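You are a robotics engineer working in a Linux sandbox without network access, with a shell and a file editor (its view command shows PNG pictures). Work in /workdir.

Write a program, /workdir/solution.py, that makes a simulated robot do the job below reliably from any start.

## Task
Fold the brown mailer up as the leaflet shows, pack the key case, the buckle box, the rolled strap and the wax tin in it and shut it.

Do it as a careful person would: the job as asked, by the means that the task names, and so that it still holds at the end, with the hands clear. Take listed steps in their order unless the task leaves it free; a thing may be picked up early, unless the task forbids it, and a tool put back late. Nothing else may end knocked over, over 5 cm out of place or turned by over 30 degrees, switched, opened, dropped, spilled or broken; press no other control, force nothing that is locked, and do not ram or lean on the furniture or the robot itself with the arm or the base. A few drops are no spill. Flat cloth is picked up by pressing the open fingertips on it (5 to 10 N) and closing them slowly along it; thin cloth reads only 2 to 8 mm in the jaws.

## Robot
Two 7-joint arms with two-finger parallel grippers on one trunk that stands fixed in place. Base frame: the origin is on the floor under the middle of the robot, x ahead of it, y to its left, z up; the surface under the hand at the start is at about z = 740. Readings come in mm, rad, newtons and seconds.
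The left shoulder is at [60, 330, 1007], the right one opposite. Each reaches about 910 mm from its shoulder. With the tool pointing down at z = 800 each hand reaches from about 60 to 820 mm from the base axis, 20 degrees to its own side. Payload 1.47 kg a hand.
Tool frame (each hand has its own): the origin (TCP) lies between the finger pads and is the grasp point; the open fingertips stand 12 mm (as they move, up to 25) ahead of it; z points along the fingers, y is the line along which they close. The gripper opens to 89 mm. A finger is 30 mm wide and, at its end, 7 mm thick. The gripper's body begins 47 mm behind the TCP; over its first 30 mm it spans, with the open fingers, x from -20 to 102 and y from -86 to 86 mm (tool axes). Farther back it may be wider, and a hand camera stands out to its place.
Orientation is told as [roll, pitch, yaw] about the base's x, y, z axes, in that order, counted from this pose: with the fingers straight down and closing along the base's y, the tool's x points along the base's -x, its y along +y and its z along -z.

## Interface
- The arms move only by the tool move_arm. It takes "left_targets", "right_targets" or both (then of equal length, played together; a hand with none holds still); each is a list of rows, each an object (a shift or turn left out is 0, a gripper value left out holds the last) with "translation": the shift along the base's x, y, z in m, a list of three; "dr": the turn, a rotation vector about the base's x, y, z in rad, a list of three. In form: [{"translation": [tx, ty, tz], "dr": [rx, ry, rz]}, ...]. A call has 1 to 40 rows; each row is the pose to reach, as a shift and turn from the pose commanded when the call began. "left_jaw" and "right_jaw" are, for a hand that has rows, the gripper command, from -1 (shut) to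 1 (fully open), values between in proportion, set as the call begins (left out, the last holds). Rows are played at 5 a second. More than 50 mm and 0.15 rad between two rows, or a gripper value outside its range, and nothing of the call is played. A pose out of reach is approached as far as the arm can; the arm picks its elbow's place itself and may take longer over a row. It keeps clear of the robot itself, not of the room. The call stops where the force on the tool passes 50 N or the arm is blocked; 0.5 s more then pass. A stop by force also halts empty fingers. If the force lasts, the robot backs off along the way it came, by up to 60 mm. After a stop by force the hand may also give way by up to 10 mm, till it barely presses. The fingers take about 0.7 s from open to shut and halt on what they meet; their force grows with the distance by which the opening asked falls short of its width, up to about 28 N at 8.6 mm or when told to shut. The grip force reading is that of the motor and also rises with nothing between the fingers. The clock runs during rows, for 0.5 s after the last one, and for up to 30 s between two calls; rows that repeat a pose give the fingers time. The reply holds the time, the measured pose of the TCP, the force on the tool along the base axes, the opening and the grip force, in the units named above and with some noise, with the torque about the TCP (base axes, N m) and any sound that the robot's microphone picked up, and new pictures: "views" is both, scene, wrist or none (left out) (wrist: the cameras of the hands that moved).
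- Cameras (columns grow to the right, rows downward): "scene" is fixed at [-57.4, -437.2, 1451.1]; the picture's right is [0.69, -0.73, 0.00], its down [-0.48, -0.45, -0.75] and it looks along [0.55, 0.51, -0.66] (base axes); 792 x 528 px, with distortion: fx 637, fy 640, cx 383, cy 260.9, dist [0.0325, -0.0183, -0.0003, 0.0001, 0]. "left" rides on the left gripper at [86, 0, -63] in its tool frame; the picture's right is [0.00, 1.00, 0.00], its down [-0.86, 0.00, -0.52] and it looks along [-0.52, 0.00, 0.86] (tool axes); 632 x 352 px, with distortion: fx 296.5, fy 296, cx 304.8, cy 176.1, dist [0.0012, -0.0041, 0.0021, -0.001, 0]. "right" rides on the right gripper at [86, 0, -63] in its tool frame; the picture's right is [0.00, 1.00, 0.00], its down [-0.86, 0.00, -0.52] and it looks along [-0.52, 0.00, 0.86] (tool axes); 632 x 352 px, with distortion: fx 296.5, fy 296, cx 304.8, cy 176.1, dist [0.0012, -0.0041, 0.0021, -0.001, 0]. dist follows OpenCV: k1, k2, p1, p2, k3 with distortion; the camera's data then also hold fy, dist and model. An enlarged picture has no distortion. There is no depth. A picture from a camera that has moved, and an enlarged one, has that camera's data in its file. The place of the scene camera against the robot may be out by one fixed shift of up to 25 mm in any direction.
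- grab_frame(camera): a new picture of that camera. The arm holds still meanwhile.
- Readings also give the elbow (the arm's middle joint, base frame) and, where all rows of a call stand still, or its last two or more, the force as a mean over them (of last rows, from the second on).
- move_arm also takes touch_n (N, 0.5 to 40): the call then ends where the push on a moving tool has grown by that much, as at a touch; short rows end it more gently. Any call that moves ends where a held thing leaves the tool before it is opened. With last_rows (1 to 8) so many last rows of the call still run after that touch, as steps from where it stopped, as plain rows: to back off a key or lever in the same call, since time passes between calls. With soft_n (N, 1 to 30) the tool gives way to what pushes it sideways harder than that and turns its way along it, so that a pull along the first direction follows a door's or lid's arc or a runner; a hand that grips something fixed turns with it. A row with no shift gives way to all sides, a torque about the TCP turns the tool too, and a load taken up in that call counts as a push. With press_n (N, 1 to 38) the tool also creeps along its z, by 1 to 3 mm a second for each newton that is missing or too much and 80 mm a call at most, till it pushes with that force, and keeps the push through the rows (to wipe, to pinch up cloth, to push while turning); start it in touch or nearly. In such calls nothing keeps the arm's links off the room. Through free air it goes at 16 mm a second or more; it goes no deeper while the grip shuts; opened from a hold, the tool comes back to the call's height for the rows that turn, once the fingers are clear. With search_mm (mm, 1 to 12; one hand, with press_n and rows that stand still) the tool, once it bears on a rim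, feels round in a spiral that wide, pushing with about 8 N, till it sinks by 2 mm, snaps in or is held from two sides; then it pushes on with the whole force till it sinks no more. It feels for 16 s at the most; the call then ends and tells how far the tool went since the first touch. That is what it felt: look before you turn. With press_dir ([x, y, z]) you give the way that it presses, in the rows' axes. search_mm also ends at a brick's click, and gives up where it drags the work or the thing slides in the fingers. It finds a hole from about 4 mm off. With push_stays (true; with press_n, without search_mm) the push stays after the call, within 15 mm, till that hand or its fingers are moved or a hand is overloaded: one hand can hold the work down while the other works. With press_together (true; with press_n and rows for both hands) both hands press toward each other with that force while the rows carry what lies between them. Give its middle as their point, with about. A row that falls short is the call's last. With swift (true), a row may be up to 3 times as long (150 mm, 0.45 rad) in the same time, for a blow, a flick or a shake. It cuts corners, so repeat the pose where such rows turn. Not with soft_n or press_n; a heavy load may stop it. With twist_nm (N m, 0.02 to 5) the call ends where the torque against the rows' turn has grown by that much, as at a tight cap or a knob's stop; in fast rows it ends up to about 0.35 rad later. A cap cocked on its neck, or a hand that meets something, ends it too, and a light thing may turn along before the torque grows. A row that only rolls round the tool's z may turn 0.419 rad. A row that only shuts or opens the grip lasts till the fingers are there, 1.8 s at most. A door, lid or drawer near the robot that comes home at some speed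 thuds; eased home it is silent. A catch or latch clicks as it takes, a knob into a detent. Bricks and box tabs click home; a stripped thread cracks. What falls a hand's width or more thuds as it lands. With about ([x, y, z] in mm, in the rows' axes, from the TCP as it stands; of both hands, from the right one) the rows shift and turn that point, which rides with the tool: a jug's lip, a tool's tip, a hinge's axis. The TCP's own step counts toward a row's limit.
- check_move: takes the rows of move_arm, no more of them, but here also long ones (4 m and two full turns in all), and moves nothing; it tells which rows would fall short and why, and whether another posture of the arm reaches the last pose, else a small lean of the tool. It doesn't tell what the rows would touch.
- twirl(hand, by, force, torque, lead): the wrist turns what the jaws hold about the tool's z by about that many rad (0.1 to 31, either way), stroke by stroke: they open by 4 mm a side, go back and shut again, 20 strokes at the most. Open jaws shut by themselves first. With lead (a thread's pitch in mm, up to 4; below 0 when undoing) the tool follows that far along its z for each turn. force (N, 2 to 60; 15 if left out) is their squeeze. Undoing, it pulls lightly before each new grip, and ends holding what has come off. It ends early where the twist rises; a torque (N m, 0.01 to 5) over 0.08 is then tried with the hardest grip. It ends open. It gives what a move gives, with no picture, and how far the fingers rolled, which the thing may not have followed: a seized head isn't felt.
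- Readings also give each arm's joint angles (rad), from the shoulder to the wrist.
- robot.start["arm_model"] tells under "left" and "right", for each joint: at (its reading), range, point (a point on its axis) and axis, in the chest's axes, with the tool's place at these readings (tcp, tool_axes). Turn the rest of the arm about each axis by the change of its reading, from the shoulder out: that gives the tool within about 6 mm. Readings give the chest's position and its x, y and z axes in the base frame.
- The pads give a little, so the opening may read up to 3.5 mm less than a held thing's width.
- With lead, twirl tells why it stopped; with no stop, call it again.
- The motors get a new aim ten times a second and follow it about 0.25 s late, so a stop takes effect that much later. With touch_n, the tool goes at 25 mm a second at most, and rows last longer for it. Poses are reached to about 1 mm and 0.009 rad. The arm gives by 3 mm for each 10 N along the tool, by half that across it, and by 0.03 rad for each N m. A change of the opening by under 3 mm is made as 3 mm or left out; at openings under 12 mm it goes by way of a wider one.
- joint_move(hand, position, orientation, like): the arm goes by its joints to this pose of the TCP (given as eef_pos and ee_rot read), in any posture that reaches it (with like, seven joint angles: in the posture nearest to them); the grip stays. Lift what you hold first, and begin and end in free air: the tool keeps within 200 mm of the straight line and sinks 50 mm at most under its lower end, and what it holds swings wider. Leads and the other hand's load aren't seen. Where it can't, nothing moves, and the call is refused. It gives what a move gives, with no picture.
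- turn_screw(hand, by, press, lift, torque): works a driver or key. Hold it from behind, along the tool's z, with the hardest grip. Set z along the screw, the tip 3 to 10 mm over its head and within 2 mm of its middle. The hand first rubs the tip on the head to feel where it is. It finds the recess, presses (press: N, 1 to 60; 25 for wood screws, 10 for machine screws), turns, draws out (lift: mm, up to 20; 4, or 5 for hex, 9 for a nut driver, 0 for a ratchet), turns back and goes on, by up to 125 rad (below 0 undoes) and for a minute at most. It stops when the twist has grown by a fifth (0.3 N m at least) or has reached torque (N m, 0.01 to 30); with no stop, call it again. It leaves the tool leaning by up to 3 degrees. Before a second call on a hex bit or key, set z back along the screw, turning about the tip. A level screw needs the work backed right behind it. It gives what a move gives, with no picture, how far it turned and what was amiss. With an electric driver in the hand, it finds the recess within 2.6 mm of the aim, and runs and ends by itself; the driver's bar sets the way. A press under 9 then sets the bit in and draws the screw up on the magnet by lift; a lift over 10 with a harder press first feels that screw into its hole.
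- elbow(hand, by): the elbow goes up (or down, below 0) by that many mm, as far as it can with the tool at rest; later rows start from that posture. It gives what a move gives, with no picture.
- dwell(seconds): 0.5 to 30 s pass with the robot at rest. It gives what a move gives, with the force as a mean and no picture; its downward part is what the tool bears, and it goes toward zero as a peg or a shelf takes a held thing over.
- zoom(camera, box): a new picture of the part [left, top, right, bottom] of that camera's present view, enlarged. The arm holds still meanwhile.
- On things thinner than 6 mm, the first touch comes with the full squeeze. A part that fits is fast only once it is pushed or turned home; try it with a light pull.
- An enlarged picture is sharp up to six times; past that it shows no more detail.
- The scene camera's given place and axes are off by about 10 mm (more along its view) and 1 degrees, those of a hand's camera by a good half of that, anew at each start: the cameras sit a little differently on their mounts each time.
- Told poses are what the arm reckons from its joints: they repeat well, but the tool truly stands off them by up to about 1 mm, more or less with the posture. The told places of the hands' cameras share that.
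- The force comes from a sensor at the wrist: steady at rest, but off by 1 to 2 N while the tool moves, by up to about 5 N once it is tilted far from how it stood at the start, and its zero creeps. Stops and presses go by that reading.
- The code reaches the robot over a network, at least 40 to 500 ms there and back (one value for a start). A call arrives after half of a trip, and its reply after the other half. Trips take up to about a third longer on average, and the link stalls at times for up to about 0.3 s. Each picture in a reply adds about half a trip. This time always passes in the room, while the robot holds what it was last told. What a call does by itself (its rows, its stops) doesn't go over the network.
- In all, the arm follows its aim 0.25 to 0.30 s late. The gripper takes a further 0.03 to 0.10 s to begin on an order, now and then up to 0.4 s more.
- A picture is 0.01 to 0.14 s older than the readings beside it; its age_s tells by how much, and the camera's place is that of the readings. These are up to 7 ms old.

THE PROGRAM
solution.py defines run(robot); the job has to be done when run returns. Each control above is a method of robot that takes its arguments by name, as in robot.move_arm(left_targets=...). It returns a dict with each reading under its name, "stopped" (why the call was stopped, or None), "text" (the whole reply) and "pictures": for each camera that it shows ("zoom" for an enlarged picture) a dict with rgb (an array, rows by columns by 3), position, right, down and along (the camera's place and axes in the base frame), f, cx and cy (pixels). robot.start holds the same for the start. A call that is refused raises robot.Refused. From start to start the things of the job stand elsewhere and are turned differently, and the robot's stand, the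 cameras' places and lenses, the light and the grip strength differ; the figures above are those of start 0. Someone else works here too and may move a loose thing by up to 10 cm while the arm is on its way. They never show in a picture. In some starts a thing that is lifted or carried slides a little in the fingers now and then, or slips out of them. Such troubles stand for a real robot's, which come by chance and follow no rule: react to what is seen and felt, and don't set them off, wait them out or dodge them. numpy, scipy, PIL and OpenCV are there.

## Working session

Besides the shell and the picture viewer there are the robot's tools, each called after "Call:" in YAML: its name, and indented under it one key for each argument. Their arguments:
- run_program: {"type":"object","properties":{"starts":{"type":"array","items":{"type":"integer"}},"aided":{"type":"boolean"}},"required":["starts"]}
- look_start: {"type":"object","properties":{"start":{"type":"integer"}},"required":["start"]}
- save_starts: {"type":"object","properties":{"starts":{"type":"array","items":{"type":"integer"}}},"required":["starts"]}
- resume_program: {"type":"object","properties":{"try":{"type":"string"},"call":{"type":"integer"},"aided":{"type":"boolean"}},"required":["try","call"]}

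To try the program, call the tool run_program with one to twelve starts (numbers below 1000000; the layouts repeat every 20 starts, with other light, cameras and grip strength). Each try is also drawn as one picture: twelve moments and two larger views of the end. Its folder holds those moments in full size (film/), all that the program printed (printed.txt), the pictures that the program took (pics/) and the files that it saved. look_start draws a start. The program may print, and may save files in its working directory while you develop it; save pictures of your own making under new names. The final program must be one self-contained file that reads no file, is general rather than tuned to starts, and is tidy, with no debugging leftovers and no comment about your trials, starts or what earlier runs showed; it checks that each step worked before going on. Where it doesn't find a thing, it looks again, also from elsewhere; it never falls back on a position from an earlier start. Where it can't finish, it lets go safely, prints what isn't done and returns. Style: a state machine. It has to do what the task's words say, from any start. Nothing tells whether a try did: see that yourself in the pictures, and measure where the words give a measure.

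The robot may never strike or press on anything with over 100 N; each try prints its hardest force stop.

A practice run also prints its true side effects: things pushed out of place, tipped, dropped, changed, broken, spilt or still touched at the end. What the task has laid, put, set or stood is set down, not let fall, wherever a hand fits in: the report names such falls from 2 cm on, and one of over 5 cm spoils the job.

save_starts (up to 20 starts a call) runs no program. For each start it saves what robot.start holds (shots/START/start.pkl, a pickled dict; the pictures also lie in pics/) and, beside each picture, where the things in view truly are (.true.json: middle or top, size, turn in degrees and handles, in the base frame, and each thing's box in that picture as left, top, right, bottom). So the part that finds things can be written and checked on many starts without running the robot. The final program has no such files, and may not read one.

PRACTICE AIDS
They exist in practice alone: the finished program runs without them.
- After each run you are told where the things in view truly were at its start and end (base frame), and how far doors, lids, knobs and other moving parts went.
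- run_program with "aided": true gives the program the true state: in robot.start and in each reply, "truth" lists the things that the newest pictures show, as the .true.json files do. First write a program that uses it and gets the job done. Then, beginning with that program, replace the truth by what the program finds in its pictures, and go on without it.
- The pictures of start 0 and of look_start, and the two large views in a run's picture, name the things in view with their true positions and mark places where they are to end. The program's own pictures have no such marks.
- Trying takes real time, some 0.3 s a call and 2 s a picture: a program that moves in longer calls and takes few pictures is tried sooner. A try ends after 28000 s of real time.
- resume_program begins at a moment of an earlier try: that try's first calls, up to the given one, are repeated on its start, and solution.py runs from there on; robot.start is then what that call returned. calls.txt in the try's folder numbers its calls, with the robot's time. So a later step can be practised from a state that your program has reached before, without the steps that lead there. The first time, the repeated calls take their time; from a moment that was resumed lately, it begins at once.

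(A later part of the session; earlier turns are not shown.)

```bash
cd /workdir; cat dev/c2.py dev/c3.py dev/t11.py dev/t12.py dev/t20.py
```

```text
GOODS={ # length, width, height, set-down place (X, Y, yaw), pushed to Y, grip height
 'key case':(75,50,19,(15,-26,0),-58,4),
 'buckle box':(60,40,20,(-19,30,0),63,4),
 'rolled strap':(52,52,20,(28,14,-12),None,4),
 'wax tin':(44,44,18,(-24,5,0),None,8)}
def goods_grip(name):
    L,W,H,(x,y,yaw),to,low=GOODS[name]; p=np.interp(x,[-10,27],[0,17])
    return fingers(vec(0,0,low+15.5*sin(p)),lean(-X,p),-X,W)
def pack(robot,A,F,name,first):
    robot.tag=name.split()[-1]; L,W,H,(x,y,yaw),to,low=GOODS[name]; t=robot.things[name]
    heading=np.degrees(np.arctan2(t['centre'][1]+330,t['centre'][0]-60))
    a=t['yaw']; a-=180*np.round((a+180-heading-70)/180)
    I=level_pose(t['centre'][0],t['centre'][1],749,a); grip=goods_grip(name)
    D=F@level_pose(x,y,CARD,yaw); side=F@level_pose(min(x,0),-215,85,yaw)
    if first: A.swing_to(RIGHT,I@grip+Z*150,side@grip)
    A.move({RIGHT:[I@grip+Z*85,I@grip+Z*30]},jaws={RIGHT:W+20},hold=1)
    A.move({RIGHT:I@grip},step=10,hold=2); free=A.force(RIGHT)
    A.move({RIGHT:I@grip},jaws={RIGHT:0},hold=3)
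    A.move({RIGHT:I@grip+Z*35},step=10,hold=3,carrying=True); print('weight',free-A.force(RIGHT),A.opening(RIGHT),A.read(RIGHT,'finger_force'))
    A.move({RIGHT:[side@grip,D@grip+Z*82,D@grip+Z*10]},step=25,hold=2,carrying=True)
    A.move({RIGHT:D@grip-Z*3},step=1.5,touch_n=3,carrying=True); print('down',(A.pose(RIGHT).p-(D@grip).p)@F.R,A.force(RIGHT))
    at=A.pose(RIGHT)+Z*0.5
    A.move({RIGHT:at},jaws={RIGHT:W+5},hold=3)
    A.move({RIGHT:[at+Z*25,at+Z*90]},step=15)
    if to:
        way=np.sign(to); p=np.interp(x,[-16,15],[0,12])
        def pusher(y,z): return F@fingers(vec(max(x,-16),y-way*(W/2+15.5),z+15*sin(p)),lean(-X,p),Y,16)
        A.move({RIGHT:[F@Pose(vec(-30,0,130),(F.inverse()@at).R),F@Pose(vec(-30,0,130),(F.inverse()@pusher(0,0)).R),pusher(y-way*6,32)]},jaws={RIGHT:16},hold=1)
        A.move({RIGHT:pusher(y-way*6,6)},step=4,touch_n=5)
        A.move({RIGHT:[pusher(to,6)]},step=4,hold=2)
        A.move({RIGHT:[pusher(to-way*5,6),pusher(to-way*5,100)]},step=25)
    A.move({RIGHT:Pose(F(vec(-30,-215,130)),A.aim[RIGHT].R)},views='wrist')
    print(name,F.inverse()(robot.things[name]['centre']),robot.things[name]['yaw']-F.yaw)
def wing_grip(s,g,a=0,ln=15,up=0):
    b=X*cos(ln)+s*Y*sin(ln); name=HAND[s]+' wing'
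    return folded(name,{'back':89.4,'lid':a,name:g})@fingers(vec(213,s*125,1.5)+b*up,b,-s*Y)
def wings(robot,A,F):
    robot.tag='wings'
    def grip(s,*a): return F@wing_grip(s,*a)
    for s in HAND:
        A.swing_to(s,grip(s,0,0,15,50)+F.R@vec(0,s*40,0),grip(s,60))
    A.move({s:[grip(s,0,0,15,35),grip(s,0)] for s in HAND},jaws={LEFT:26,RIGHT:26},step=20,hold=1)
    A.move({s:grip(s,0) for s in HAND},jaws={LEFT:0,RIGHT:0},hold=3)
    for g0,g1 in((0,50),(50,100)):
        robot.expect(left_wing=g1,right_wing=g1)
        A.move({s:[grip(s,g) for g in sweep(g0,g1,5)] for s in HAND},hold=2)
    for s in HAND:
        A.move({s:grip(s,100)},jaws={s:12},hold=2)
        A.move({s:grip(s,100,0,2)},hold=1)
        A.move({s:grip(s,100,0,2)},jaws={s:0},hold=3)
    for a0,a1 in((0,20),(20,35),(35,45)):
        robot.expect(lid=a1)
        A.move({s:[grip(s,100,a,2)-Z*min(1,a/6) for a in sweep(a0,a1,3)] for s in HAND},hold=2,views='wrist')
    lid_down(robot,A,F)
def on_lid(a,u,y,camera,gap=0):
    T=folded('lid',{'back':89.4,'lid':a}); P=fingers(T(vec(127+u,y,-gap)),lean(X,np.interp(a,[45,70],[15,0])),camera); return P-support(P.R,T.R[:,2])
def lid_down(robot,A,F):
    def grip(s,*a): return F@wing_grip(s,*a)
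    def top(a,gap=0): return F@on_lid(a,95,30,-Y,gap)
    robot.expect(left_wing=90,right_wing=90)
    A.move({s:[grip(s,g,45,2)-Z for g in sweep(100,91,3)] for s in HAND},hold=1)
    for s in HAND:
        A.move({s:grip(s,91,45,2)},jaws={s:14},hold=3)
        A.move({s:[grip(s,90,45,2,28),grip(s,90,45,2,28)+F.R@vec(0,s*70,0),F@fingers(vec(-10,s*190,170),Z,X)]},step=15,hold=1)
        if s==LEFT:
            A.move({s:[top(42,35)+F.R@vec(0,130,20),top(42,35),top(42,5)]},jaws={s:0},step=20)
            A.move({s:[top(43),top(45)]},step=3,hold=2)
    robot.expect(lid=56,tuck=0)
    def down(a): return F@on_lid(a,np.interp(a,[45,57],[95,78]),30,-Y)
    A.move({LEFT:[down(a) for a in sweep(45,57,1)]},hold=3)
    robot.expect(lid=48)
    A.move({LEFT:[down(57)+F.R@vec(1,0,1)*d for d in (3,6,9,12,30)]},hold=2)
def tuck(robot,A,F):
    robot.tag='tuck'
    stop=fingers(vec(65.5+15.5-2,20,48),lean(Y,38),X)
    def tip(a,t,r=38,gap=0,load=0):
        T=folded('tuck',{'back':90,'lid':a,'tuck':t}); n=T.R[:,2]; R=fingers(vec(0,0,0),lean(-X,np.interp(a+t,[48,100,160],[-8,8,35])),Y).R
        return A.bearing(RIGHT,F@fingers(T(vec(252+r,0,-gap))-support(R,n),-R[:,2],Y),load*F.R@n)
    A.move({LEFT:[F@(stop+vec(12,30,70)),F@(stop+vec(12,0,0)),F@stop]},step=20)
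    def follow(way):
        for p,q in zip(way,way[1:]):
            robot.expect(lid=q[0],tuck=q[1]); p,q=vec(*p),vec(*q); W=[p+(q-p)*f for f in sweep(0,1,3/(abs(q-p)@[2,1,0,0]))]
            A.move({RIGHT:[tip(a,t,r,0,n) for a,t,r,n in W],LEFT:[A.bearing(LEFT,F@stop,-F.R@X*max(0,-n*cos(a+t)-1)) for a,t,r,n in W]},hold=2)
            T=folded('tuck',{'back':90,'lid':robot.angle('lid'),'tuck':robot.angle('tuck')}); G=robot.frame()
            print('   want',q,'r %.0f'%((G@T).inverse()(A.pose(RIGHT)(vec(0,0,24.6)))[0]-252),'N,f',-A.force(RIGHT)@(G@T).R[:,[2,0]])
    A.move({RIGHT:[tip(55,0,48,25)+F.R@vec(0,-160,10),tip(55,0,48,25),tip(55,0,48,2)]},jaws={RIGHT:0})
    follow([(55,0,48,0),(87,3,48,1.5),(87,36,48,7),(86.3,50,47,8),(84.5,65,44,9),(82,75,41,9)])
    A.move({RIGHT:[tip(84,t,44) for t in (60,45,30)]+[tip(a,20,46,8) for a in (80,70,60)],LEFT:F@stop},step=8,hold=5)
    follow([(60,20,48,0),(70,38,48,0.5),(75,55,46,4),(75,70,43,6),(70,85,41,7),(62,98,39,7),(58,108,38,7),(64,106,38,7),(70,102,38,6)])
    robot.expect(tuck=100)
    A.move({RIGHT:[tip(70,102,38,6),tip(70,102,38,30)]},step=5,hold=1,views='both')
    def top(a,gap=0): return F@on_lid(a,108,0,Y,gap)
    A.move({RIGHT:[tip(70,102,38,30)+Z*60,top(70,20),top(70,3)]},step=20)
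    robot.expect(lid=90,tuck=90)
    A.move({RIGHT:[top(a) for a in sweep(70,86,2)]},hold=2)
    A.move({RIGHT:[top(a) for a in sweep(86,92,0.5)]},hold=2)
    A.move({RIGHT:[top(90,10),top(90,80)],LEFT:[F@(stop+X*10),F@(stop+vec(10,60,80))]},step=15,views='both')
    A.dwell(10)
def lid_push(robot,A,F,a1=72):
    robot.tag='lid'
    def down(a): return F@on_lid(a,67/sin(a),30,-Y)
    robot.expect(lid=a1,tuck=0)
    A.move({LEFT:[down(a) for a in sweep(45,a1,1.5)]},hold=5)
    robot.expect(lid=46)
    A.move({LEFT:[down(a) for a in sweep(a1,42,3)]+[down(42)+F.R@vec(1,0,1)*25]},hold=2)
def backstop(F,gap=0): return F@fingers(vec(65.5+15+gap,-25,42),turn(X,-33)@lean(X,12),X,56)
def tuck_frame(a,t): return folded('tuck',{'back':90,'lid':a,'tuck':t})
def crease(robot,A,F):
    robot.tag='crease'; a=46
    def pinch(t,out=0,a=a): return F@tuck_frame(a,t)@fingers(vec(252+41,-62-out,1.5),-Y,-X)
    A.move({LEFT:[Pose(backstop(F,30).p+Z*120,A.aim[LEFT].R)]},jaws={LEFT:56})
    A.swing_to(LEFT,backstop(F,25)+Z*110,backstop(F))
    A.move({LEFT:[backstop(F,12)+Z*60,backstop(F,12)]},step=20,hold=1)
    A.move({LEFT:backstop(F,-3)},step=3,hold=2)
    F=F@Pose(-3*X)
    A.swing_to(RIGHT,pinch(0,130),pinch(45))
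    A.move({RIGHT:[pinch(0,45),pinch(0)]},jaws={RIGHT:50},step=15,hold=1)
    A.move({RIGHT:pinch(0)},jaws={RIGHT:0},hold=4)
    free=A.force(RIGHT)
    along=F.R@vec(sin(a),0,-cos(a)); stop=backstop(F)
    def held(t,p): return A.bearing(RIGHT,pinch(t),p*along)
    def braced(p): return A.bearing(LEFT,stop,-F.R@X*p*sin(a))
    A.move({RIGHT:held(0,6),LEFT:braced(6)},step=2,hold=3)
    for t0,t1 in((0,30),(30,60),(60,80),(80,96)):
        robot.expect(tuck=t1)
        A.move({RIGHT:[held(t,6) for t in sweep(t0,t1,4)]},hold=3)
        print('   P %.1f'%((free-A.force(RIGHT))@along),'M',np.array(A.read(RIGHT,'moment'))@F.R*100,A.opening(RIGHT))
    A.dwell(3)
    robot.expect(tuck=52)
    A.move({RIGHT:[held(t,np.interp(t,[52,75],[0,6])) for t in sweep(96,52,4)],LEFT:[braced(np.interp(t,[52,75],[0,6])) for t in sweep(96,52,4)]},hold=2)
    A.move({RIGHT:pinch(52)},jaws={RIGHT:24},hold=4)
    A.move({RIGHT:[pinch(52,45),pinch(52,130)]},step=20)
    return F
def corner(a,t,r,w=54,y=-25):
    """open fingers astride the tuck's crease, one tip on the tuck, one on the lid"""
    T=tuck_frame(a,t); L=folded('lid',{'back':90,'lid':a}); c=CARD/2*np.tan(np.radians(t/2))
    u=np.sqrt(w*w-((r+c)*sin(t))**2)-(r+c)*cos(t)-c
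    p,q=T(vec(252+r,y,0)),L(vec(252-u,y,0))
    return fingers((p+q)/2,np.cross(q-p,Y),-Y,w)
def tuck_in(robot,A,F):
    robot.tag='in'; stop=backstop(F)
    def at(a,t,r,n): return A.bearing(RIGHT,F@corner(a,t,r),n*F.R@tuck_frame(a,t).R[:,2])
    def follow(way):
        for p,q in zip(way,way[1:]):
            robot.expect(lid=q[0],tuck=q[1]); p,q=vec(*p),vec(*q); W=[p+(q-p)*f for f in sweep(0,1,3/(abs(q-p)@[2,1,0,0]))]
            A.move({RIGHT:[at(*w) for w in W],LEFT:[A.bearing(LEFT,stop,-F.R@X*max(0,-n*cos(a+t)-2)) for a,t,r,n in W]},hold=2)
            print('   want',q)
    first=F@corner(44,50,44)
    A.swing_to(RIGHT,first+F.R@vec(0,-150,60),F@corner(58,90,40))
    A.move({RIGHT:[first+Z*40,first+Z*5]},jaws={RIGHT:54},step=25)
    follow([(44,50,44,0),(52,66,43,1),(55,85,41,3),(56,112,38,4.5),(63,112,36,4.5),(71,104,33,4)])
    robot.expect(lid=80,tuck=95)
    def on(a,u,tilt): return F@fingers(folded('lid',{'back':90,'lid':a})(vec(127+u,-25,0)),lean(X,tilt),-Y,54,X)
    last=corner(71,104,33); u=(folded('lid',{'back':90,'lid':71}).inverse()@last)(vec(0,27*np.sign(last.R[0,1]),tip_reach(54)))[0]-127
    print('u',u,last.R[:,2])
    A.move({LEFT:[backstop(F,10),backstop(F,10)+Z*90,backstop(F,10)+F.R@vec(-60,240,120)]},step=25)
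    A.move({RIGHT:[on(71,u,0),on(72,u,10),on(76,u,10),on(82,u,8)]},step=3,hold=2,views='both')
    A.move({RIGHT:on(82,u,8)+Z*60},step=8,jaws={RIGHT:54})
    def top(a,gap=0): return F@on_lid(a,108,-20,-Y,gap)
    A.move({RIGHT:[top(68,25),top(68,3)]},step=20,jaws={RIGHT:0})
    robot.expect(lid=90,tuck=90)
    A.move({RIGHT:[top(a) for a in sweep(68,86,2)]},hold=2)
    A.move({RIGHT:[top(a) for a in sweep(86,89,0.5)]},hold=2)
    A.move({RIGHT:[top(a) for a in sweep(89,93,0.5)]},hold=2)
    A.move({RIGHT:[top(90,10),top(90,80)]},step=15,views='both')
    A.dwell(10)
def run(robot):
    robot=Spy(robot); A=Arms(robot); F=robot.frame()
    A.move({RIGHT:Pose(F(vec(-60,-150,160)),A.aim[RIGHT].R)})
    G=level_pose(500,150,740,22)
    grip=fingers(vec(-64,-25,30),Z,Y); up=Z
    A.move({RIGHT:[F@(grip+up*110),F@(grip+up*50),F@grip]},jaws={RIGHT:26},step=20)
    A.move({RIGHT:F@grip},jaws={RIGHT:0},hold=3)
    A.move({RIGHT:[F.towards(G,f)@grip for f in sweep(0,1,0.1)]},step=10,hold=1)
    A.move({RIGHT:G@grip},jaws={RIGHT:16},hold=2)
    A.move({RIGHT:[G@(grip+up*70),G@(grip+vec(0,-170,200))],LEFT:[A.aim[LEFT]+Z*40,Pose(G(vec(20,200,260)),A.aim[LEFT].R)]})
    wings(robot,A,robot.frame(G))
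    if robot.angle('lid')>35: tuck(robot,A,robot.frame())
def run(robot):
    robot=Spy(robot); A=Arms(robot); F=robot.frame(); lid_push(robot,A,F); F=crease(robot,A,robot.frame()); tuck_in(robot,A,F)
def viewing(target,back,camera,distance):
    """hand pose whose camera looks at target from `back`"""
    along=-unit(back); up=unit(camera-(camera@along)*along)
    R=np.column_stack([up,np.cross(along,up),along])@turn(Y,31.2)
    return Pose(target-along*distance-R@vec(86,0,-63),R)
def post(s): return viewing(vec(20,0,20),lean(vec(-0.15,s,0),40),s*Y,440)
def run(robot):
    robot=Spy(robot); A=Arms(robot); F=robot.frame(); shots=[]
    def keep(tag):
        for s in HAND:
            if HAND[s] in A.last.get('pictures',{}): shots.append(dict(A.last['pictures'][HAND[s]],side=s,tag=tag,tool=(tool_pose(A.last,s).p,tool_pose(A.last,s).R)))
        if 'scene' in A.last.get('pictures',{}): shots.append(dict(A.last['pictures']['scene'],side=0,tag=tag))
    keep('start')
    mid=F(vec(60,0,0)); A.reframe(level_pose(np.clip(mid[0],440,520),np.clip(mid[1],150,240),740,15))
    for s in HAND:
        A.swing_to(s,post(s),post(s))
    A.move({s:post(s) for s in HAND},hold=1,views='both'); keep('post')
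    for s in HAND:
        for back,cam,d in ((lean(s*Y,12),X,400),(lean(s*Y,8),-s*Y,440)):
            P=viewing(vec(0,0,0),back,cam,d); A.swing_to(s,P,P); A.move({s:P},hold=1,views='wrist'); keep('cal')
        A.swing_to(s,post(s),post(s))
    pickle.dump(dict(shots=shots,box=robot.box,things=robot.things),open('cal.pkl','wb'))
```

```bash
cd /workdir; cat dev/fake.py dev/vis.py dev/v1.py dev/view.py; for i in 7 8 9 10; do echo "--- t$i"; cat dev/t$i.py; done; ls runs | tail -30
```

```text
import sys,pickle,json,glob,os
G={}; exec(open('/workdir/solution.py').read(),G); globals().update({k:v for k,v in G.items() if k[:2]!='__'})
class Fake:
    fake=True
    class Refused(Exception): pass
    def __init__(s,n,log=None):
        s.start=pickle.load(open(f'/workdir/shots/{n}/start.pkl','rb')); D={}
        for f in glob.glob(f'/workdir/shots/{n}/pics/*.true.json'):
            for t in json.load(open(f))['things']: D[t['name']]=t
        s.start['truth']=list(D.values()); s.r=dict(s.start); s.r.pop('pictures')
        if log:
            e=log; s.r.update({k:v for k,v in e.items() if k in s.r}); s.r['truth']=[e['box']]+list({**{k:v for k,v in D.items() if 'mailer' not in k},**e['things']}.values())+[dict(name=k,now=v) for k,v in e['ang'].items()]
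        s.m={h:ArmModel(s.start,h) for h in HAND}; s.q={h:np.array(s.r[HAND[h]+'_joint angles']) for h in HAND}
        s.start.update(s.r); s.cmd={h:Pose(s.r[HAND[h]+'_eef_pos'],Rotation.from_euler('xyz',s.r[HAND[h]+'_ee_rot']).as_matrix()@TOOL_DOWN) for h in HAND}; s.trace=[]
    want={}; tag=''; had=None; snaps=[]
    def snap(s,part=1.0):
        if s.had is None: s.had={t['name']:t['now'] for t in s.start['truth'] if 'now' in t}; s.had={tname(k):v for k,v in s.had.items()}
        b=[t for t in s.r['truth'] if t['name']=='brown mailer'][0]; F=level_pose(b['centre'][0],b['centre'][1],740,b['yaw']+90).inverse()
        ang={k:v+(s.want.get(k,v)-v)*part for k,v in s.had.items()}
        if part==1.0: s.had=ang
        return ang,F
    def reply(s,text=''):
        ang,F=s.snap(); s.r['truth']=[t for t in s.r['truth'] if 'now' not in t]+[dict(name=k,now=v) for k,v in ang.items()]
        for h in HAND:
            n=HAND[h]; s.r[n+'_eef_pos']=s.cmd[h].p.tolist(); s.r[n+'_ee_rot']=Rotation.from_matrix(s.cmd[h].R@TOOL_DOWN).as_euler('xyz').tolist(); s.r[n+'_joint angles']=s.q[h].tolist()
        s.r['text']=text; return dict(s.r)
    def ik(s,h,goal):
        m=s.m[h]; q=s.q[h]
        for i in range(25):
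            t,J=m.forward(q); e=np.append((goal.p-t.p)/300,Rotation.from_matrix(goal.R@t.R.T).as_rotvec())
            if np.linalg.norm(e)<1e-3: break
            d=J.T@np.linalg.solve(J@J.T+1e-3*np.eye(6),e); q=np.clip(q+d*min(1,.2/np.abs(d).max()),m.range[:,0],m.range[:,1])
        s.q[h]=q; return 300*np.linalg.norm(e)
    def move_arm(s,**k):
        text=''; P={h:[s.cmd[h]] for h in HAND}; s.calls=getattr(s,'calls',0)+1
        for h in HAND:
            rows=k.get(HAND[h]+'_targets')
            if not rows: continue
            assert len(rows)<=40; p0=s.cmd[h]; prev=p0; n=len(rows)
            if HAND[h]+'_jaw' in k: s.r[HAND[h]+'_gripper_width']=(k[HAND[h]+'_jaw']+1)*44.5
            for i,r in enumerate(rows):
                g=Pose(p0.p+1000*np.array(r['translation']),Rotation.from_rotvec(r['dr']).as_matrix()@p0.R)
                assert np.linalg.norm(g.p-prev.p)<=50 and Rotation.from_matrix(g.R@prev.R.T).magnitude()<=.15,(i,g.p-prev.p,Rotation.from_matrix(g.R@prev.R.T).magnitude()); prev=g
                P[h].append(g); e=s.ik(h,g); s.trace.append((h,s.q[h].copy()))
                if e>3 and not text: text=f"{HAND[h]} hand out of reach row {i} by {e:.0f} q={np.round(s.q[h],2).tolist()}"
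            s.cmd[h]=prev
        s.r['t']+=n*.2+.7
        for i in sorted(set(list(range(n,0,-max(1,n//5))))):
            ang,F=s.snap(i/n*0.99999); s.snaps.append((s.spy.n+1,s.tag,i,ang,[(F@P[h][min(i,len(P[h])-1)],s.r[HAND[h]+'_gripper_width']) for h in HAND]))
        return s.reply(text)
    def joint_move(s,hand,position,orientation,like):
        h=LEFT if hand=='left' else RIGHT; s.q[h]=np.array(like); s.cmd[h]=Pose(position,Rotation.from_euler('xyz',orientation).as_matrix()@TOOL_DOWN); e=s.ik(h,s.cmd[h]); s.r['t']+=6
        return s.reply(f'{hand} hand out of reach {e:.0f}' if e>3 else '')
    def dwell(s,seconds): s.r['t']+=seconds; return s.reply()
    def zoom(s,**k): return dict(s.reply(),pictures={})
    grab_frame=zoom
if __name__=='__main__':
    log=None
    if len(sys.argv)>3: log={e['n']:e for e in pickle.load(open(sorted(glob.glob('/workdir/runs/%s*'%sys.argv[2]))[-1]+'/log.pkl','rb'))}[int(sys.argv[3])]
    os.makedirs('/workdir/fake',exist_ok=True); os.chdir('/workdir/fake')
    f=Fake(int(sys.argv[1]),log)
    oi=Spy.__init__
    def ni(s,r): oi(s,r); s.quiet=True; s.short=-5; r.spy=s
    Spy.__init__=ni
    Arms.bearing=lambda self,side,pose,force:pose
    G['run'](f)
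    for h in HAND:
        Q=np.array([q for k,q in f.trace if k==h])
        if len(Q): print(HAND[h],'min',np.round(Q.min(0),1).tolist(),'max',np.round(Q.max(0),1).tolist())
    print('t',round(f.r['t']))
    if not os.environ.get('NOC'):
        V={'__name__':'v'}; exec(open('/workdir/dev/view.py').read(),V); worst={}; lim=float(os.environ.get('LIM',3))
        for n,tag,i,ang,H in f.snaps:
            W=worst.setdefault((n,tag),{})
            for nm,(T,w) in zip('LR',H):
                if T.p[2]<330:
                    for d,k,p in V['near'](T,w,ang,lim):
                        key=(nm,k.rstrip('-1'),p.replace('left','l').replace('right','r')); W[key]=min(W.get(key,(99,0)),(float(d),i))
            if np.linalg.norm(H[0][0].p-H[1][0].p)<350:
                g=V['handgap'](*H[0],*H[1])
                if g[0]<15: key=('LR',g[1].rstrip('-1'),g[2].rstrip('-1')); W[key]=min(W.get(key,(99,0)),(float(g[0]),i))
        prev={}
        for (n,tag),W in worst.items():
            L=[f"{k[0]}.{k[1]}/{k[2]} {v[0]:.0f}@{v[1]}" for k,v in sorted(W.items(),key=lambda kv:kv[1]) if k[1]!='plate' or k[0]=='LR' or os.environ.get('PL') if k not in prev or abs(prev[k][0]-v[0])>.5]
            prev=W
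            if L: print(n,tag,'; '.join(L[:7]))
    if os.environ.get('Q'):
        for h in os.environ['Q']:
            h={'L':'left','R':'right'}[h]; p=None
            for e in f.spy.log:
                q=np.round(e[h+'_joint angles'],1)
                if p is None or np.abs(q-p).max()>.35: print(h[0],e['n'],e['tag'],e['what'][:5],q.tolist()); p=q
import glob,pickle,json,time,sys
for f in ('a_geom','b_arms','c_vision'): exec(open(f'/workdir/src/{f}.py').read())
from PIL import Image
np.set_printoptions(precision=2, suppress=True, linewidth=200)
def tplace(b): return vec(b['centre'][0],b['centre'][1],b['yaw']+90)
def draw(m,v,rgb,s=1):
    im=cv2.resize(rgb,None,fx=s,fy=s,interpolation=cv2.INTER_CUBIC)
    for n,p in m.panels.items():
        cv2.polylines(im,[np.round(((v.project(p(FACES[n].mean(0)))+.5)*s-.5)*8).astype(np.int32)],True,(0,0,255),1,cv2.LINE_AA,3)
    for n,pt,o,seen in m.edges(v,2): cv2.circle(im,tuple(np.round((seen+.5)*s-.5).astype(int)),1,(255,255,0),-1)
    return im
src=open('/workdir/dev/vis.py').read(); exec(src)
TR={0:[(453,189),(516,-5),(390,383),(505,28),(400,351)],4:[(400,254),(407,50),(394,458),(406,84),(395,424)],7:[(381,316),(429,117),(333,514),(421,151),(341,481)],13:[(380,258),(351,56),(409,460),(356,90),(405,426)],19:[(550,254),(571,51),(528,457),(568,85),(532,423)]}
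for rep in ('[0.3] * 3 + [0.04] * 3','[0.6] * 3 + [0.1] * 3','[0.3] * 3 + [0.15] * 3','[1] * 3 + [0.05] * 3'):
  exec(open('src/c_vision.py').read().replace('[0.3] * 3 + [0.04] * 3',rep)); print(rep)
  for st,P in TR.items():
    P=np.array(P,float); d_=(P[2]-P[1])+(P[4]-P[3])*.83; place=vec(*P.mean(0),np.degrees(np.arctan2(-d_[0],d_[1])))
    d=pickle.load(open(f'runs/055_start{st}/cal.pkl','rb')); S=[p for p in d['shots'] if p['side'] and p['tag']!='start']
    V=[View(HAND[p['side']],p) for p in S]
    t1=time.time(); mounts={'left':np.zeros(6),'right':np.zeros(6)}
    m,n=fit(Mailer(place+vec(3,3,.5),dict.fromkeys(PANELS,0.)),V,mounts=mounts,reaches=(12,5,2)); t2=time.time()
    V=[View(HAND[p['side']],p,mounts[HAND[p['side']]]) for p in S]
    print('  ',st,m.place-place,n,'%.1f'%(t2-t1),fit(m,V[:2])[0].place-place)
import sys,glob,pickle
exec(open('/workdir/src/a_geom.py').read()); exec(open('/workdir/dev/dbg.py').read())
def boxmesh(lo,hi,T=Pose()):
    c=np.array([[x,y,z] for x in(lo[0],hi[0]) for y in(lo[1],hi[1]) for z in(lo[2],hi[2])],float)
    return [T(c[list(f)]) for f in((0,1,3,2),(4,6,7,5),(0,4,5,1),(2,3,7,6),(0,2,6,4),(1,5,7,3))]
def bar(a,b,hx,hy):
    z=unit(b-a); y=unit(np.cross(z,X)) if abs(z[0])<.9 else Y; x=np.cross(y,z)
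    return (vec(-hx,-hy,0),vec(hx,hy,np.linalg.norm(b-a)),Pose(a,np.column_stack([x,y,z])))
def handboxes(w):
    t=tip_reach(w); B={}
    ky=np.interp(w,[0,30,60,89],[46,62,74,80]); kz=np.interp(w,[0,30,60,89],[-52,-57,-65,-78])
    for s in(1,-1):
        f=lambda a,b:(min(s*a,s*b),max(s*a,s*b))
        y=f(w/2,w/2+7); B['plate%d'%s]=(vec(-15.5,y[0],t-42),vec(15.5,y[1],t),Pose())
        y=f(w/2+7,w/2+13); B['rib%d'%s]=(vec(-8.5,y[0],t-46),vec(8.5,y[1],t-8),Pose())
        B['link%d'%s]=bar(vec(0,s*(w/2+9),t-46),vec(0,s*ky,kz),9,8)
        B['knuck%d'%s]=bar(vec(0,s*ky,kz+5),vec(0,s*35,-88),9,8)
        B['inlink%d'%s]=bar(vec(0,s*(w/2+9),t-46),vec(0,s*20,-72),17,7)
    B['palm']=(vec(-22,-30,-80),vec(22,30,-50),Pose())
    B['body']=(vec(-37,-48,-150),vec(37,48,-80),Pose())
    B['blackbox']=(vec(-60,-25,-140),vec(-30,25,-80),Pose())
    B['camera']=bar(vec(86,0,-63),vec(99,0,-85),21,21)
    B['bracket']=bar(vec(90,0,-85),vec(35,0,-125),10,10)
    B['wrist']=(vec(-42,-42,-300),vec(42,42,-150),Pose())
    return B
def panelpts(name,ang,d=4):
    o=np.array(PANELS[name][3],float); lo=o.min(0); hi=o.max(0)
    G=np.stack(np.meshgrid(np.arange(lo[0],hi[0],d),np.arange(lo[1],hi[1],d)),-1).reshape(-1,2)
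    G=G[[cv2.pointPolygonTest(o.astype(np.float32),tuple(map(float,g)),False)>=0 for g in G]]
    E=np.concatenate([np.linspace(a,b,int(np.linalg.norm(b-a)/2)+2) for a,b in zip(o,np.roll(o,-1,0))])
    P=np.concatenate([G,E]); return np.c_[P,np.full(len(P),1.5)]
_pp={}
def sdf(P,b):
    q=b[2].inverse()(P); d=np.abs(q-(b[0]+b[1])/2)-(b[1]-b[0])/2
    return np.linalg.norm(np.maximum(d,0),axis=1)+np.minimum(d.max(1),0)
def near(T,w,ang,lim=8):
    out=[]; B=handboxes(w); Ti=T.inverse()
    for n in PANELS:
        if n not in _pp: _pp[n]=panelpts(n,ang)
        P=(Ti@folded(n,ang))(_pp[n]); ds={k:sdf(P,b).min()-1.5 for k,b in B.items()}
        for k,d in ds.items():
            if d<lim: out.append((round(d,1),k,n))
    for k,b in B.items():
        z=min(f[:,2].min() for f in boxmesh(b[0],b[1],T@b[2]))
        if z<lim: out.append((round(z,1),k,'table'))
    return sorted(out)
def handgap(T1,w1,T2,w2):
    best=(1e9,)
    for k,b in handboxes(w1).items():
        g=np.stack(np.meshgrid(*[np.linspace(b[0][i],b[1][i],5) for i in range(3)]),-1).reshape(-1,3); P=(T2.inverse()@T1@b[2])(g)
        for k2,b2 in handboxes(w2).items(): best=min(best,(round(sdf(P,b2).min(),1),k,k2))
    return best
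def render(ang,hands,views=('front','side','top'),S=420,s=1.0,at=(0,0,80),floor=Pose(),items=()):
    F=[]
    for n,(p,_,_,o) in PANELS.items():
        T=floor@folded(n,ang); o=np.array(o,float); col=(200,160,110) if 'ear' not in n else (225,140,80)
        if 'inner' in n or 'top' in n: col=(215,195,110)
        for z in(0,3): F.append((T(np.c_[o,np.full(len(o),z)]),col))
        for a,b in zip(o,np.roll(o,-1,0)): F.append((T([[*a,0],[*b,0],[*b,3],[*a,3]]),(120,90,50)))
    for T,w,col in hands:
        for k,b in handboxes(w).items(): F+=[(f,col) for f in boxmesh(b[0],b[1],T@b[2])]
    for T,sz in items: F+=[(f,(220,60,60)) for f in boxmesh(-sz/2,sz/2,T)]
    out=[]
    for v in views:
        r,u={'front':(-Y,Z),'side':(X,Z),'top':(-Y,X),'iso':(unit(vec(.6,-.8,0)),unit(vec(.45,.34,.8))),'iso2':(unit(vec(-.6,-.8,0)),unit(vec(.45,-.34,.8)))}[v]; u=unit(u-(u@r)*r); d=np.cross(u,r)
        im=np.full((S,S,3),245,np.uint8); zb=np.full((S,S),1e9)
        for P,col in F:
            q=P-np.array(at,float); uv=np.c_[S/2+s*q@r,S/2-s*q@u]; dep=q@d
            n=np.cross(P-P.mean(0),np.roll(P,-1,0)-P.mean(0)).sum(0); n/=np.linalg.norm(n)+1e-9
            if abs(n@d)<1e-3: continue
            x0,y0=np.clip(np.floor(uv.min(0)).astype(int),0,S); x1,y1=np.clip(np.ceil(uv.max(0)).astype(int)+1,0,S)
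            if x1<=x0 or y1<=y0: continue
            m=np.zeros((y1-y0,x1-x0),np.uint8); pp=np.round((uv-[x0,y0])*8).astype(np.int32); cv2.fillPoly(m,[pp],1,shift=3); cv2.polylines(m,[pp],True,2,shift=3)
            yy,xx=np.mgrid[y0:y1,x0:x1]; z=dep[0]-((xx-uv[0,0])/s*(n@r)-(yy-uv[0,1])/s*(n@u))/(n@d); z=np.clip(z,dep.min(),dep.max())
            k=(m>0)&(z<zb[y0:y1,x0:x1]); zb[y0:y1,x0:x1][k]=z[k]; sh=.65+.35*abs(n@unit(vec(.3,.5,.8)))
            im[y0:y1,x0:x1][k]=np.array(col)*sh; im[y0:y1,x0:x1][k&(m==2)]=np.array(col)*.45
        if v in('front','side'): y=int(S/2+s*at[2]); cv2.line(im,(0,y),(S,y),(0,120,0),1)
        cv2.putText(im,v,(4,S-6),0,.4,(0,0,0),1); out.append(im)
    return np.hstack(out)
def state(e):
    b=e['box']; F=level_pose(b['centre'][0],b['centre'][1],740,b['yaw']+90); H=[]
    for h,col in(('left',(110,140,230)),('right',(120,200,130))):
        T=F.inverse()@Pose(e[h+'_eef_pos'],Rotation.from_euler('xyz',e[h+'_ee_rot']).as_matrix()@TOOL_DOWN); H.append((T,e[h+'_gripper_width'],col))
    return F,H
if __name__=='__main__':
    a=sys.argv[1:]; kw={}
    while a and '=' in a[0]: k,v=a.pop(0).split('='); kw[k]=v if k=='run' else eval(v) if k!='views' else v.split(',')
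    r=str(kw.pop('run','')); run='/workdir/fake' if r=='f' else sorted(glob.glob('/workdir/runs/%s*'%r))[-1]; log={e['n']:e for e in pickle.load(open(run+'/log.pkl','rb'))}
    ims=[]
    for n in map(int,a):
        e=log[n]; F,H=state(e)
        print(n,e['tag'],{k:v for k,v in e['ang'].items() if abs(v)>1})
        for h,(T,w,c) in zip('LR',H): print('  ',h,'tip',T(vec(0,0,tip_reach(w))),[(float(d),k,p) for d,k,p in near(T,w,e['ang'],4)][:7])
        print('   gap',handgap(*H[0][:2],*H[1][:2]))
        it=[(F.inverse()@level_pose(*t['centre'],t['yaw']),np.array(t['size'])) for k,t in e['things'].items() if 'size' in t and 'centre' in t and len(t['size'])==3]
        im=render(e['ang'],H,items=it,**kw); cv2.putText(im,f"{n} {e['tag']}",(4,14),0,.5,(200,0,0),1); ims.append(im)
    per=max(1,1400//ims[0].shape[1])
    while len(ims)%per: ims.append(ims[0]*0)
    Image.fromarray(np.vstack([np.hstack(ims[i:i+per]) for i in range(0,len(ims),per)])).save('/workdir/pics/v.png')
--- t7
def run(robot):
    robot=Spy(robot); A=Arms(robot); F=robot.frame()
    def tag(t): robot.tag=t
    tag('BW')
    d=vec(-0.8,-0.6,0)
    hold=fingers(vec(-45,-10,CARD+5),lean(d,48),vec(-0.6,0.8,0))
    W=60
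    def pad(a,r,drop=0,z=0):
        yaw=np.degrees(np.arctan(0.355*max(cos(a),0))); n=turn(Z,yaw)@X
        p=vec(64+r*cos(a)+1.5*sin(a),116,1.5+r*sin(a)-1.5*cos(a)-drop+z)
        return F@fingers(p,turn(X,-np.interp(a,[20,70],[0,15]))@lean(n,6),turn(Z,yaw)@Y,W,n)
    A.move({LEFT:[A.aim[LEFT]+Z*40,pad(0,180,z=80)],RIGHT:[A.aim[RIGHT]+Z*40,F@hold+Z*80]},jaws={LEFT:W})
    A.move({LEFT:pad(0,180,z=10),RIGHT:F@hold+Z*10})
    A.move({LEFT:[pad(0,180,z=4),pad(0,180,z=-3.5)],RIGHT:[F@hold+Z*2,F@hold-Z*8]},step=4,hold=2)
    A.move({RIGHT:F@hold-Z*14},step=4,hold=2)
    A.move({LEFT:pad(0,164,z=-3.5)},step=4,hold=2)
    def arc(a): return pad(a,np.interp(a,[0,15,35,60,90],[164,165,172,172,150]),np.interp(a,[25,60,90],[0,18,0]))
    last=0
    for a in (3,8,15,25,40,60,90,110,130):
        robot.expect(back=a)
        A.move({LEFT:[arc(b) for b in sweep(last,a,0.75 if a<10 else 1.5 if a<30 else 3)]},hold=2); last=a
        if a>5 and robot.angle('back')<a/4: return
    A.dwell(8)
    robot.expect(back=60)
    A.move({LEFT:[arc(b) for b in sweep(130,60,5)]},hold=2)
    A.dwell(3)
--- t8
def run(robot):
    robot=Spy(robot); A=Arms(robot); take_aim(robot,A)
    side_seat(robot,A,robot.frame(),LEFT)
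    side_pry(robot,A,robot.frame(),RIGHT)
    side_up(robot,A,robot.frame(),RIGHT)
    side_down(robot,A,robot.frame(),RIGHT,False)
--- t9
def run(robot):
    robot=Spy(robot); A=Arms(robot); take_aim(robot,A); F=robot.frame(); s=LEFT
    def show(): print('   ',[robot.ang.get(k) for k in('front','back','left outer','left top','left inner')],A.opening(s),A.read(s,'finger_force'),(F.inverse()@A.pose(s))(vec(0,0,25)))
    hold=holder(-3,-s*20,-s*Y,22,-s*Y)
    A.move({-s:[A.aim[-s]+Z*8,A.aim[-s]+Z*45,F@hold+Z*80,F@hold+Z*14]},step=20); show()
    A.press(-s,F@hold,-Z*28); show()
    for f,w,tilt in ((140,38,6),(150,32,0)):
        A.move({s:F@side_roll(s,f,w,tilt,88,46)},jaws={s:w},step=4,hold=3); show()
    for w,u,z in ((27,92,25),(20,94.5,26),(14,96,27),(0,98,28),(0,99.5,32),(0,99.5,36)):
        A.move({s:F@side_hand(s,u,z,0,0,None)},jaws={s:w},step=2,hold=6); show()
    A.dwell(3); show()
    A.move({s:F@side_hand(s,99.5,26,0,0,None)},step=2,hold=2); show()
    A.move({s:A.aim[s]},jaws={s:16},hold=4); show()
    A.move({s:A.aim[s]},jaws={s:36},hold=4); show()
--- t10
def run(robot):
    robot=Spy(robot); A=Arms(robot); F=robot.frame()
    for k,c in {'key case':(456,-230,758),'buckle box':(547,-245,759),'rolled strap':(560,-149,759),'wax tin':(470,-130,758)}.items(): robot.things.setdefault(k,dict(centre=c,yaw=82))
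    A.move({LEFT:[A.aim[LEFT]+Z*20,Pose(F(vec(-20,260,160)),A.aim[LEFT].R)],RIGHT:[A.aim[RIGHT]+Z*20,Pose(F(vec(-20,-230,160)),A.aim[RIGHT].R)]},views='both')
    for i,name in enumerate(GOODS): pack(robot,A,robot.frame(),name,i==0)
    F=robot.frame()
    A.move({RIGHT:F@fingers(vec(10,0,100),lean(-X,12),-X,60)},views='both')
    for name in GOODS: print(name,F.inverse()(robot.things[name]['centre']),robot.things[name]['yaw']-F.yaw)
031_start11
032_start11
033_start11
034_start11
035_start11
036_start11
037_start11
038_start11
039_start11
040_start11
041_start11
042_start11
043_start11
044_start11
045_start11
046_start11
047_start11
048_start11
049_start11
050_start11
051_start11
052_start11
053_start11
054_start11
055_start0
055_start1
055_start13
055_start19
055_start4
055_start7
```

View /workdir/start0/pics/000_scene.png

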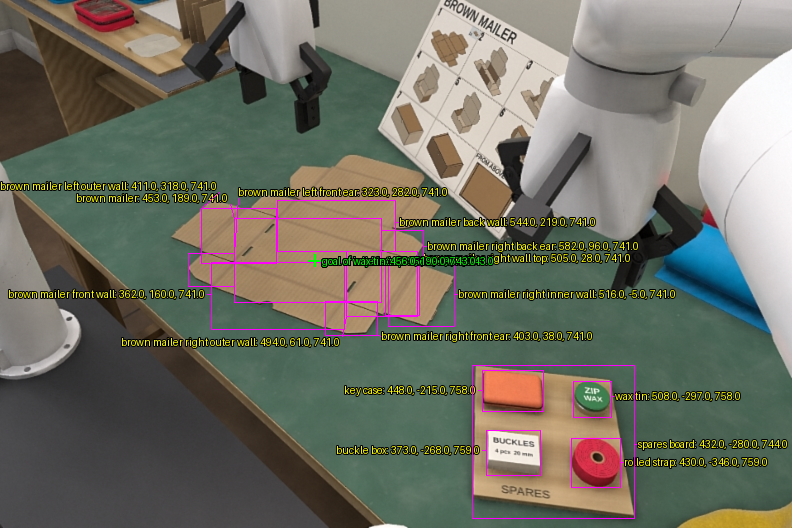

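```bash
cd /workdir; for i in 1 2 3 4 5 6; do echo "--- t$i"; tail -12 dev/t$i.py; done | cut -c1-220; ls runs/054_start11 runs/055_start0; cat runs/054_start11/printed.txt | cut -c1-170
```

```text
--- t1
        cam=c+M@V(X,Y,h)
        r=b.go(left=(cam-Rl@V(86,0,-63),Rl),hold=2)
        print(b.meas('left'))
        b.grab('left',f'top{k}')
        if k==0:
            for i,x in enumerate((90,290)):
                for j,y in enumerate((0,110,220)):
                    b.zoom('left',[x,y,x+237,y+132],f'z{i}{j}')
    print(truth(b.lastpic).keys())
    for t in b.lastpic['truth']: print(t)
    # look at the right gripper from the left camera
    Rs=rx(-60)@rz(90)@R0
--- t2
    z=V(0,0,-1); z=z-d*(z@d); z/=np.linalg.norm(z)
    R=np.stack([-d,np.cross(z,-d),z],1)
    print(R, Rot.from_matrix(R@R0.T).as_euler('xyz',degrees=True))
    R=np.stack([d,np.cross(z,d),z],1)
    print(R, Rot.from_matrix(R@R0.T).as_euler('xyz',degrees=True))
    b.go(left=(P,R),hold=2)
    for k,j in enumerate((0,30,60,89)):
        b.go(left=(None,R),jaws={'left':j},hold=6)
        print(b.meas('left'),b.last['left_gripper_width'])
        u=project(sc,P-z*40); w=637*130/np.linalg.norm(sc['position']-P)
        p=b.zoom('scene',[u[0]-w,u[1]-w*.66,u[0]+w,u[1]+w*.66],f'g{k}')
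        p['tool']=b.meas('left'); pickle.dump(p,open(f'g{k}.pkl','wb'))
--- t3
    zz=-3
    b.go(right=[P((-131,Y,12),Rl,o),P((-131,Y,zz),Rl,o)],step=6,hold=1); sh('--down')
    b.go(right=P((-116,Y,zz),Rl,o),step=3,hold=1); sh('in')
    def arc(a,r): return P((-64-r*np.cos(np.radians(a)),Y,r*np.sin(np.radians(a))),Rl,o)
    b.cmd['right']=P((-126,Y,zz),Rl,o)
    for a in (4,12,20,28,36,44):
        b.go(right=arc(a,62),step=2,hold=2,press_n=12,press_dir=M[:,0].tolist())
        if sh(a)<(a-4)/3: print(b.last['text']); return
    print(b.last['text'])
    b.go(right=[arc(40,66),arc(30,74),arc(30,90)],step=3,hold=2); sh('off')
    b.last=robot.dwell(seconds=5); b.n+=1; sh('5 s')
    b.zoom('scene',[300,200,520,400],'z')
--- t4
    a0=89
    for a1,hold in ((90,10),(90,30),(90,0),(90,0),(120,0),(120,0),(120,10),(120,30)):
        b.go(right=[arc(a,38) for a in np.linspace(a0,a1,int(abs(a1-a0)/7)+2)[1:]],hold=2); sh('at %d'%a1)
        if b.last['right_gripper_width']<0.5: return
        if hold: b.last=robot.dwell(seconds=hold); b.n+=1; sh('  held %d'%hold)
        a0=a1*0.7
        b.go(right=[arc(a,38) for a in np.linspace(a1,a0,6)[1:]])
        b.go(right=arc(a0,45,0,60),jaws={'right':60},hold=4); sh('  open')
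        t=truth(b.last); a0=max(45,t['front wall']['now'])
        c=V(*t['brown mailer']['centre'][:2],740); M=b.M=rz(t['brown mailer']['yaw']+90)
        b.go(right=arc(a0,38),jaws={'right':30},hold=0)
        b.go(right=arc(a0,38),jaws={'right':0},hold=1)
--- t5
    A.move({RIGHT:pad(-134,-3)},step=6)
    A.move({RIGHT:pad(-134,-3)},hold=8,press_n=12,press_dir=F.R[:,0].tolist())
    A.aim[RIGHT]=pad(-126,-3)
    def edge(a,drop=0): return pad(-64-62*cos(a),62*sin(a)-drop)
    A.move({RIGHT:[edge(a) for a in sweep(0,36,2)]},step=2.5,press_n=12,press_dir=F.R[:,0].tolist())
    A.move({RIGHT:[edge(a,np.interp(a,[50,85],[0,14])) for a in sweep(36,85,4)]},hold=2)
    A.settle(RIGHT)
    def face(a): return pad(-64-48*cos(a)-1.5*sin(a),1.5+48*sin(a)-1.5*cos(a),np.interp(a,[90,140],[0,25]))
    for a0,a1 in((90,120),(120,140),(140,155)):
        A.move({RIGHT:[face(a) for a in sweep(a0,a1,5)]},hold=2)
    A.dwell(6)
    A.move({RIGHT:[face(a) for a in sweep(155,75,8)]+[face(75)+Z*40]},hold=2)
--- t6
    A.move({RIGHT:pad(-114,-2)},step=4,hold=2)
    A.aim[RIGHT]=pad(-126,-2)
    def edge(a,drop=0): return pad(-64-62*cos(a),62*sin(a)-drop)
    A.move({RIGHT:[edge(a) for a in sweep(0,36,2)]},step=2.5,press_n=12,press_dir=F.R[:,0].tolist())
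    if robot.ang['front']<15 and not hasattr(robot.r,'fake'): return
    A.move({RIGHT:[edge(a,np.interp(a,[50,85],[0,14])) for a in sweep(36,85,4)]},hold=2)
    A.settle(RIGHT); F=robot.frame()
    def face(a): return pad(-64-48*cos(a)-1.5*sin(a),1.5+48*sin(a)-1.5*cos(a),np.interp(a,[90,140],[0,25]))
    for a0,a1 in((90,120),(120,140),(140,155)):
        A.move({RIGHT:[face(a) for a in sweep(a0,a1,5)]},hold=2)
    A.dwell(6)
    A.move({RIGHT:[face(a) for a in sweep(155,75,8)]+[face(75)+Z*40]},hold=2)
runs/054_start11:
calls.txt
film
film.png
log.pkl
pics
printed.txt
solution.py

runs/055_start0:
cal.pkl
calls.txt
film
film.png
log.pkl
pics
printed.txt
solution.py
0 t674  L[-1 -1 0]w0 R[-0 -0 -0]w14 (499,150,-0) 23/0 lid=40 LW=87 LT=87 back=91 RW=87 LO=90 front=90 RT=88 RI=91 RO=90
1 t679 lid L[-2 -1 3]w0 R[-0 -0 -0]w14 (498,150,-0) 23/0 lid=68
2 t682 lid L[-1 -0 -1]w0 R[-0 -0 -0]w14 (497,149,-0) 23/0 lid=51
6 t690 crease L[-0 -1 -0]w56 R[-0 -0 -0]w14 (495,148,-0) 23/0 
9 t697 crease L[-1 -1 -1]w56 R[-0 -0 0]w3 (495,148,-0) 23/0 lid=45
10 t699 crease L[2 0 -1]w56 R[-5 -0 4]w3 (494,148,0) 24/0 
11 t702 crease L[3 -0 -1]w56 R[-6 -1 4]w3 (494,148,0) 24/0 tuck=29
   P 6.8 M [ 6.8 13.4 17. ] 3.1
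12 t704 crease L[3 -0 -1]w56 R[-5 -1 3]w3 (494,148,-0) 24/0 tuck=59
   P 5.7 M [ 5.4 -0.1 16. ] 2.8
13 t706 crease L[3 -0 -1]w56 R[-5 -1 3]w3 (495,148,-0) 24/0 tuck=80
   P 6.2 M [ 7.3 -8.5 18. ] 3.1
14 t708 crease L[3 -0 -1]w56 R[-6 -1 3]w3 (495,148,-0) 24/0 tuck=95
   P 6.1 M [ 5.4  7.5 13. ] 2.8
16 t715 crease L[-1 -1 -1]w56 R[0 -0 1]w3 (494,148,-0) 23/0 tuck=52
21 t729 in L[-1 -1 -1]w56 R[-1 -0 1]w54 (494,148,-0) 23/0 lid=51 tuck=66
   want [52. 66. 43.  1.]
22 t732 in L[0 -1 -1]w56 R[-2 -0 2]w54 (495,148,-0) 24/0 lid=54 tuck=83
   want [55. 85. 41.  3.]
23 t735 in L[3 -1 -1]w56 R[-4 0 3]w55 (495,148,-0) 24/0 tuck=109
   want [ 56.  112.   38.    4.5]
24 t737 in L[2 -0 -0]w56 R[-3 -0 3]w55 (495,148,-0) 23/0 lid=59 tuck=111
   want [ 63.  112.   36.    4.5]
25 t740 in L[-1 -1 -1]w56 R[0 -0 3]w56 (493,146,-0) 23/0 lid=65 tuck=108
   want [ 71. 104.  33.   4.]
u 76.42482631320681 [ 0.3 -0.  -0.9]
27 t746 in L[-1 -1 -1]w56 R[1 -0 1]w54 (492,146,-0) 23/0 tuck=103 RFE=90 STOP stopped in row 5 (right hand): the held thing left the tool; the commanded pose is now the m
28 t749 in L[-1 -1 -1]w56 R[-0 -1 6]w56 (492,146,-0) 23/0 lid=75 tuck=100
29 t750 in L[-1 -1 -1]w56 R[-1 -0 -0]w54 (492,146,-0) 23/0  STOP stopped in row 3 (right hand): the held thing left the tool; the commanded pose is now the measured one
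32 t756 in L[-1 -1 -1]w56 R[-0 -0 2]w0 (492,146,-0) 23/0 lid=83 tuck=96
33 t759 in L[-1 -1 -1]w56 R[1 -1 2]w0 (492,146,-0) 23/0 lid=86 tuck=93
34 t761 in L[-1 -1 -1]w56 R[1 0 2]w0 (492,146,-0) 23/0 lid=91 tuck=89
35 t763 in L[-1 -1 -1]w56 R[-1 0 -0]w0 (491,145,-0) 23/0 LI=92
```

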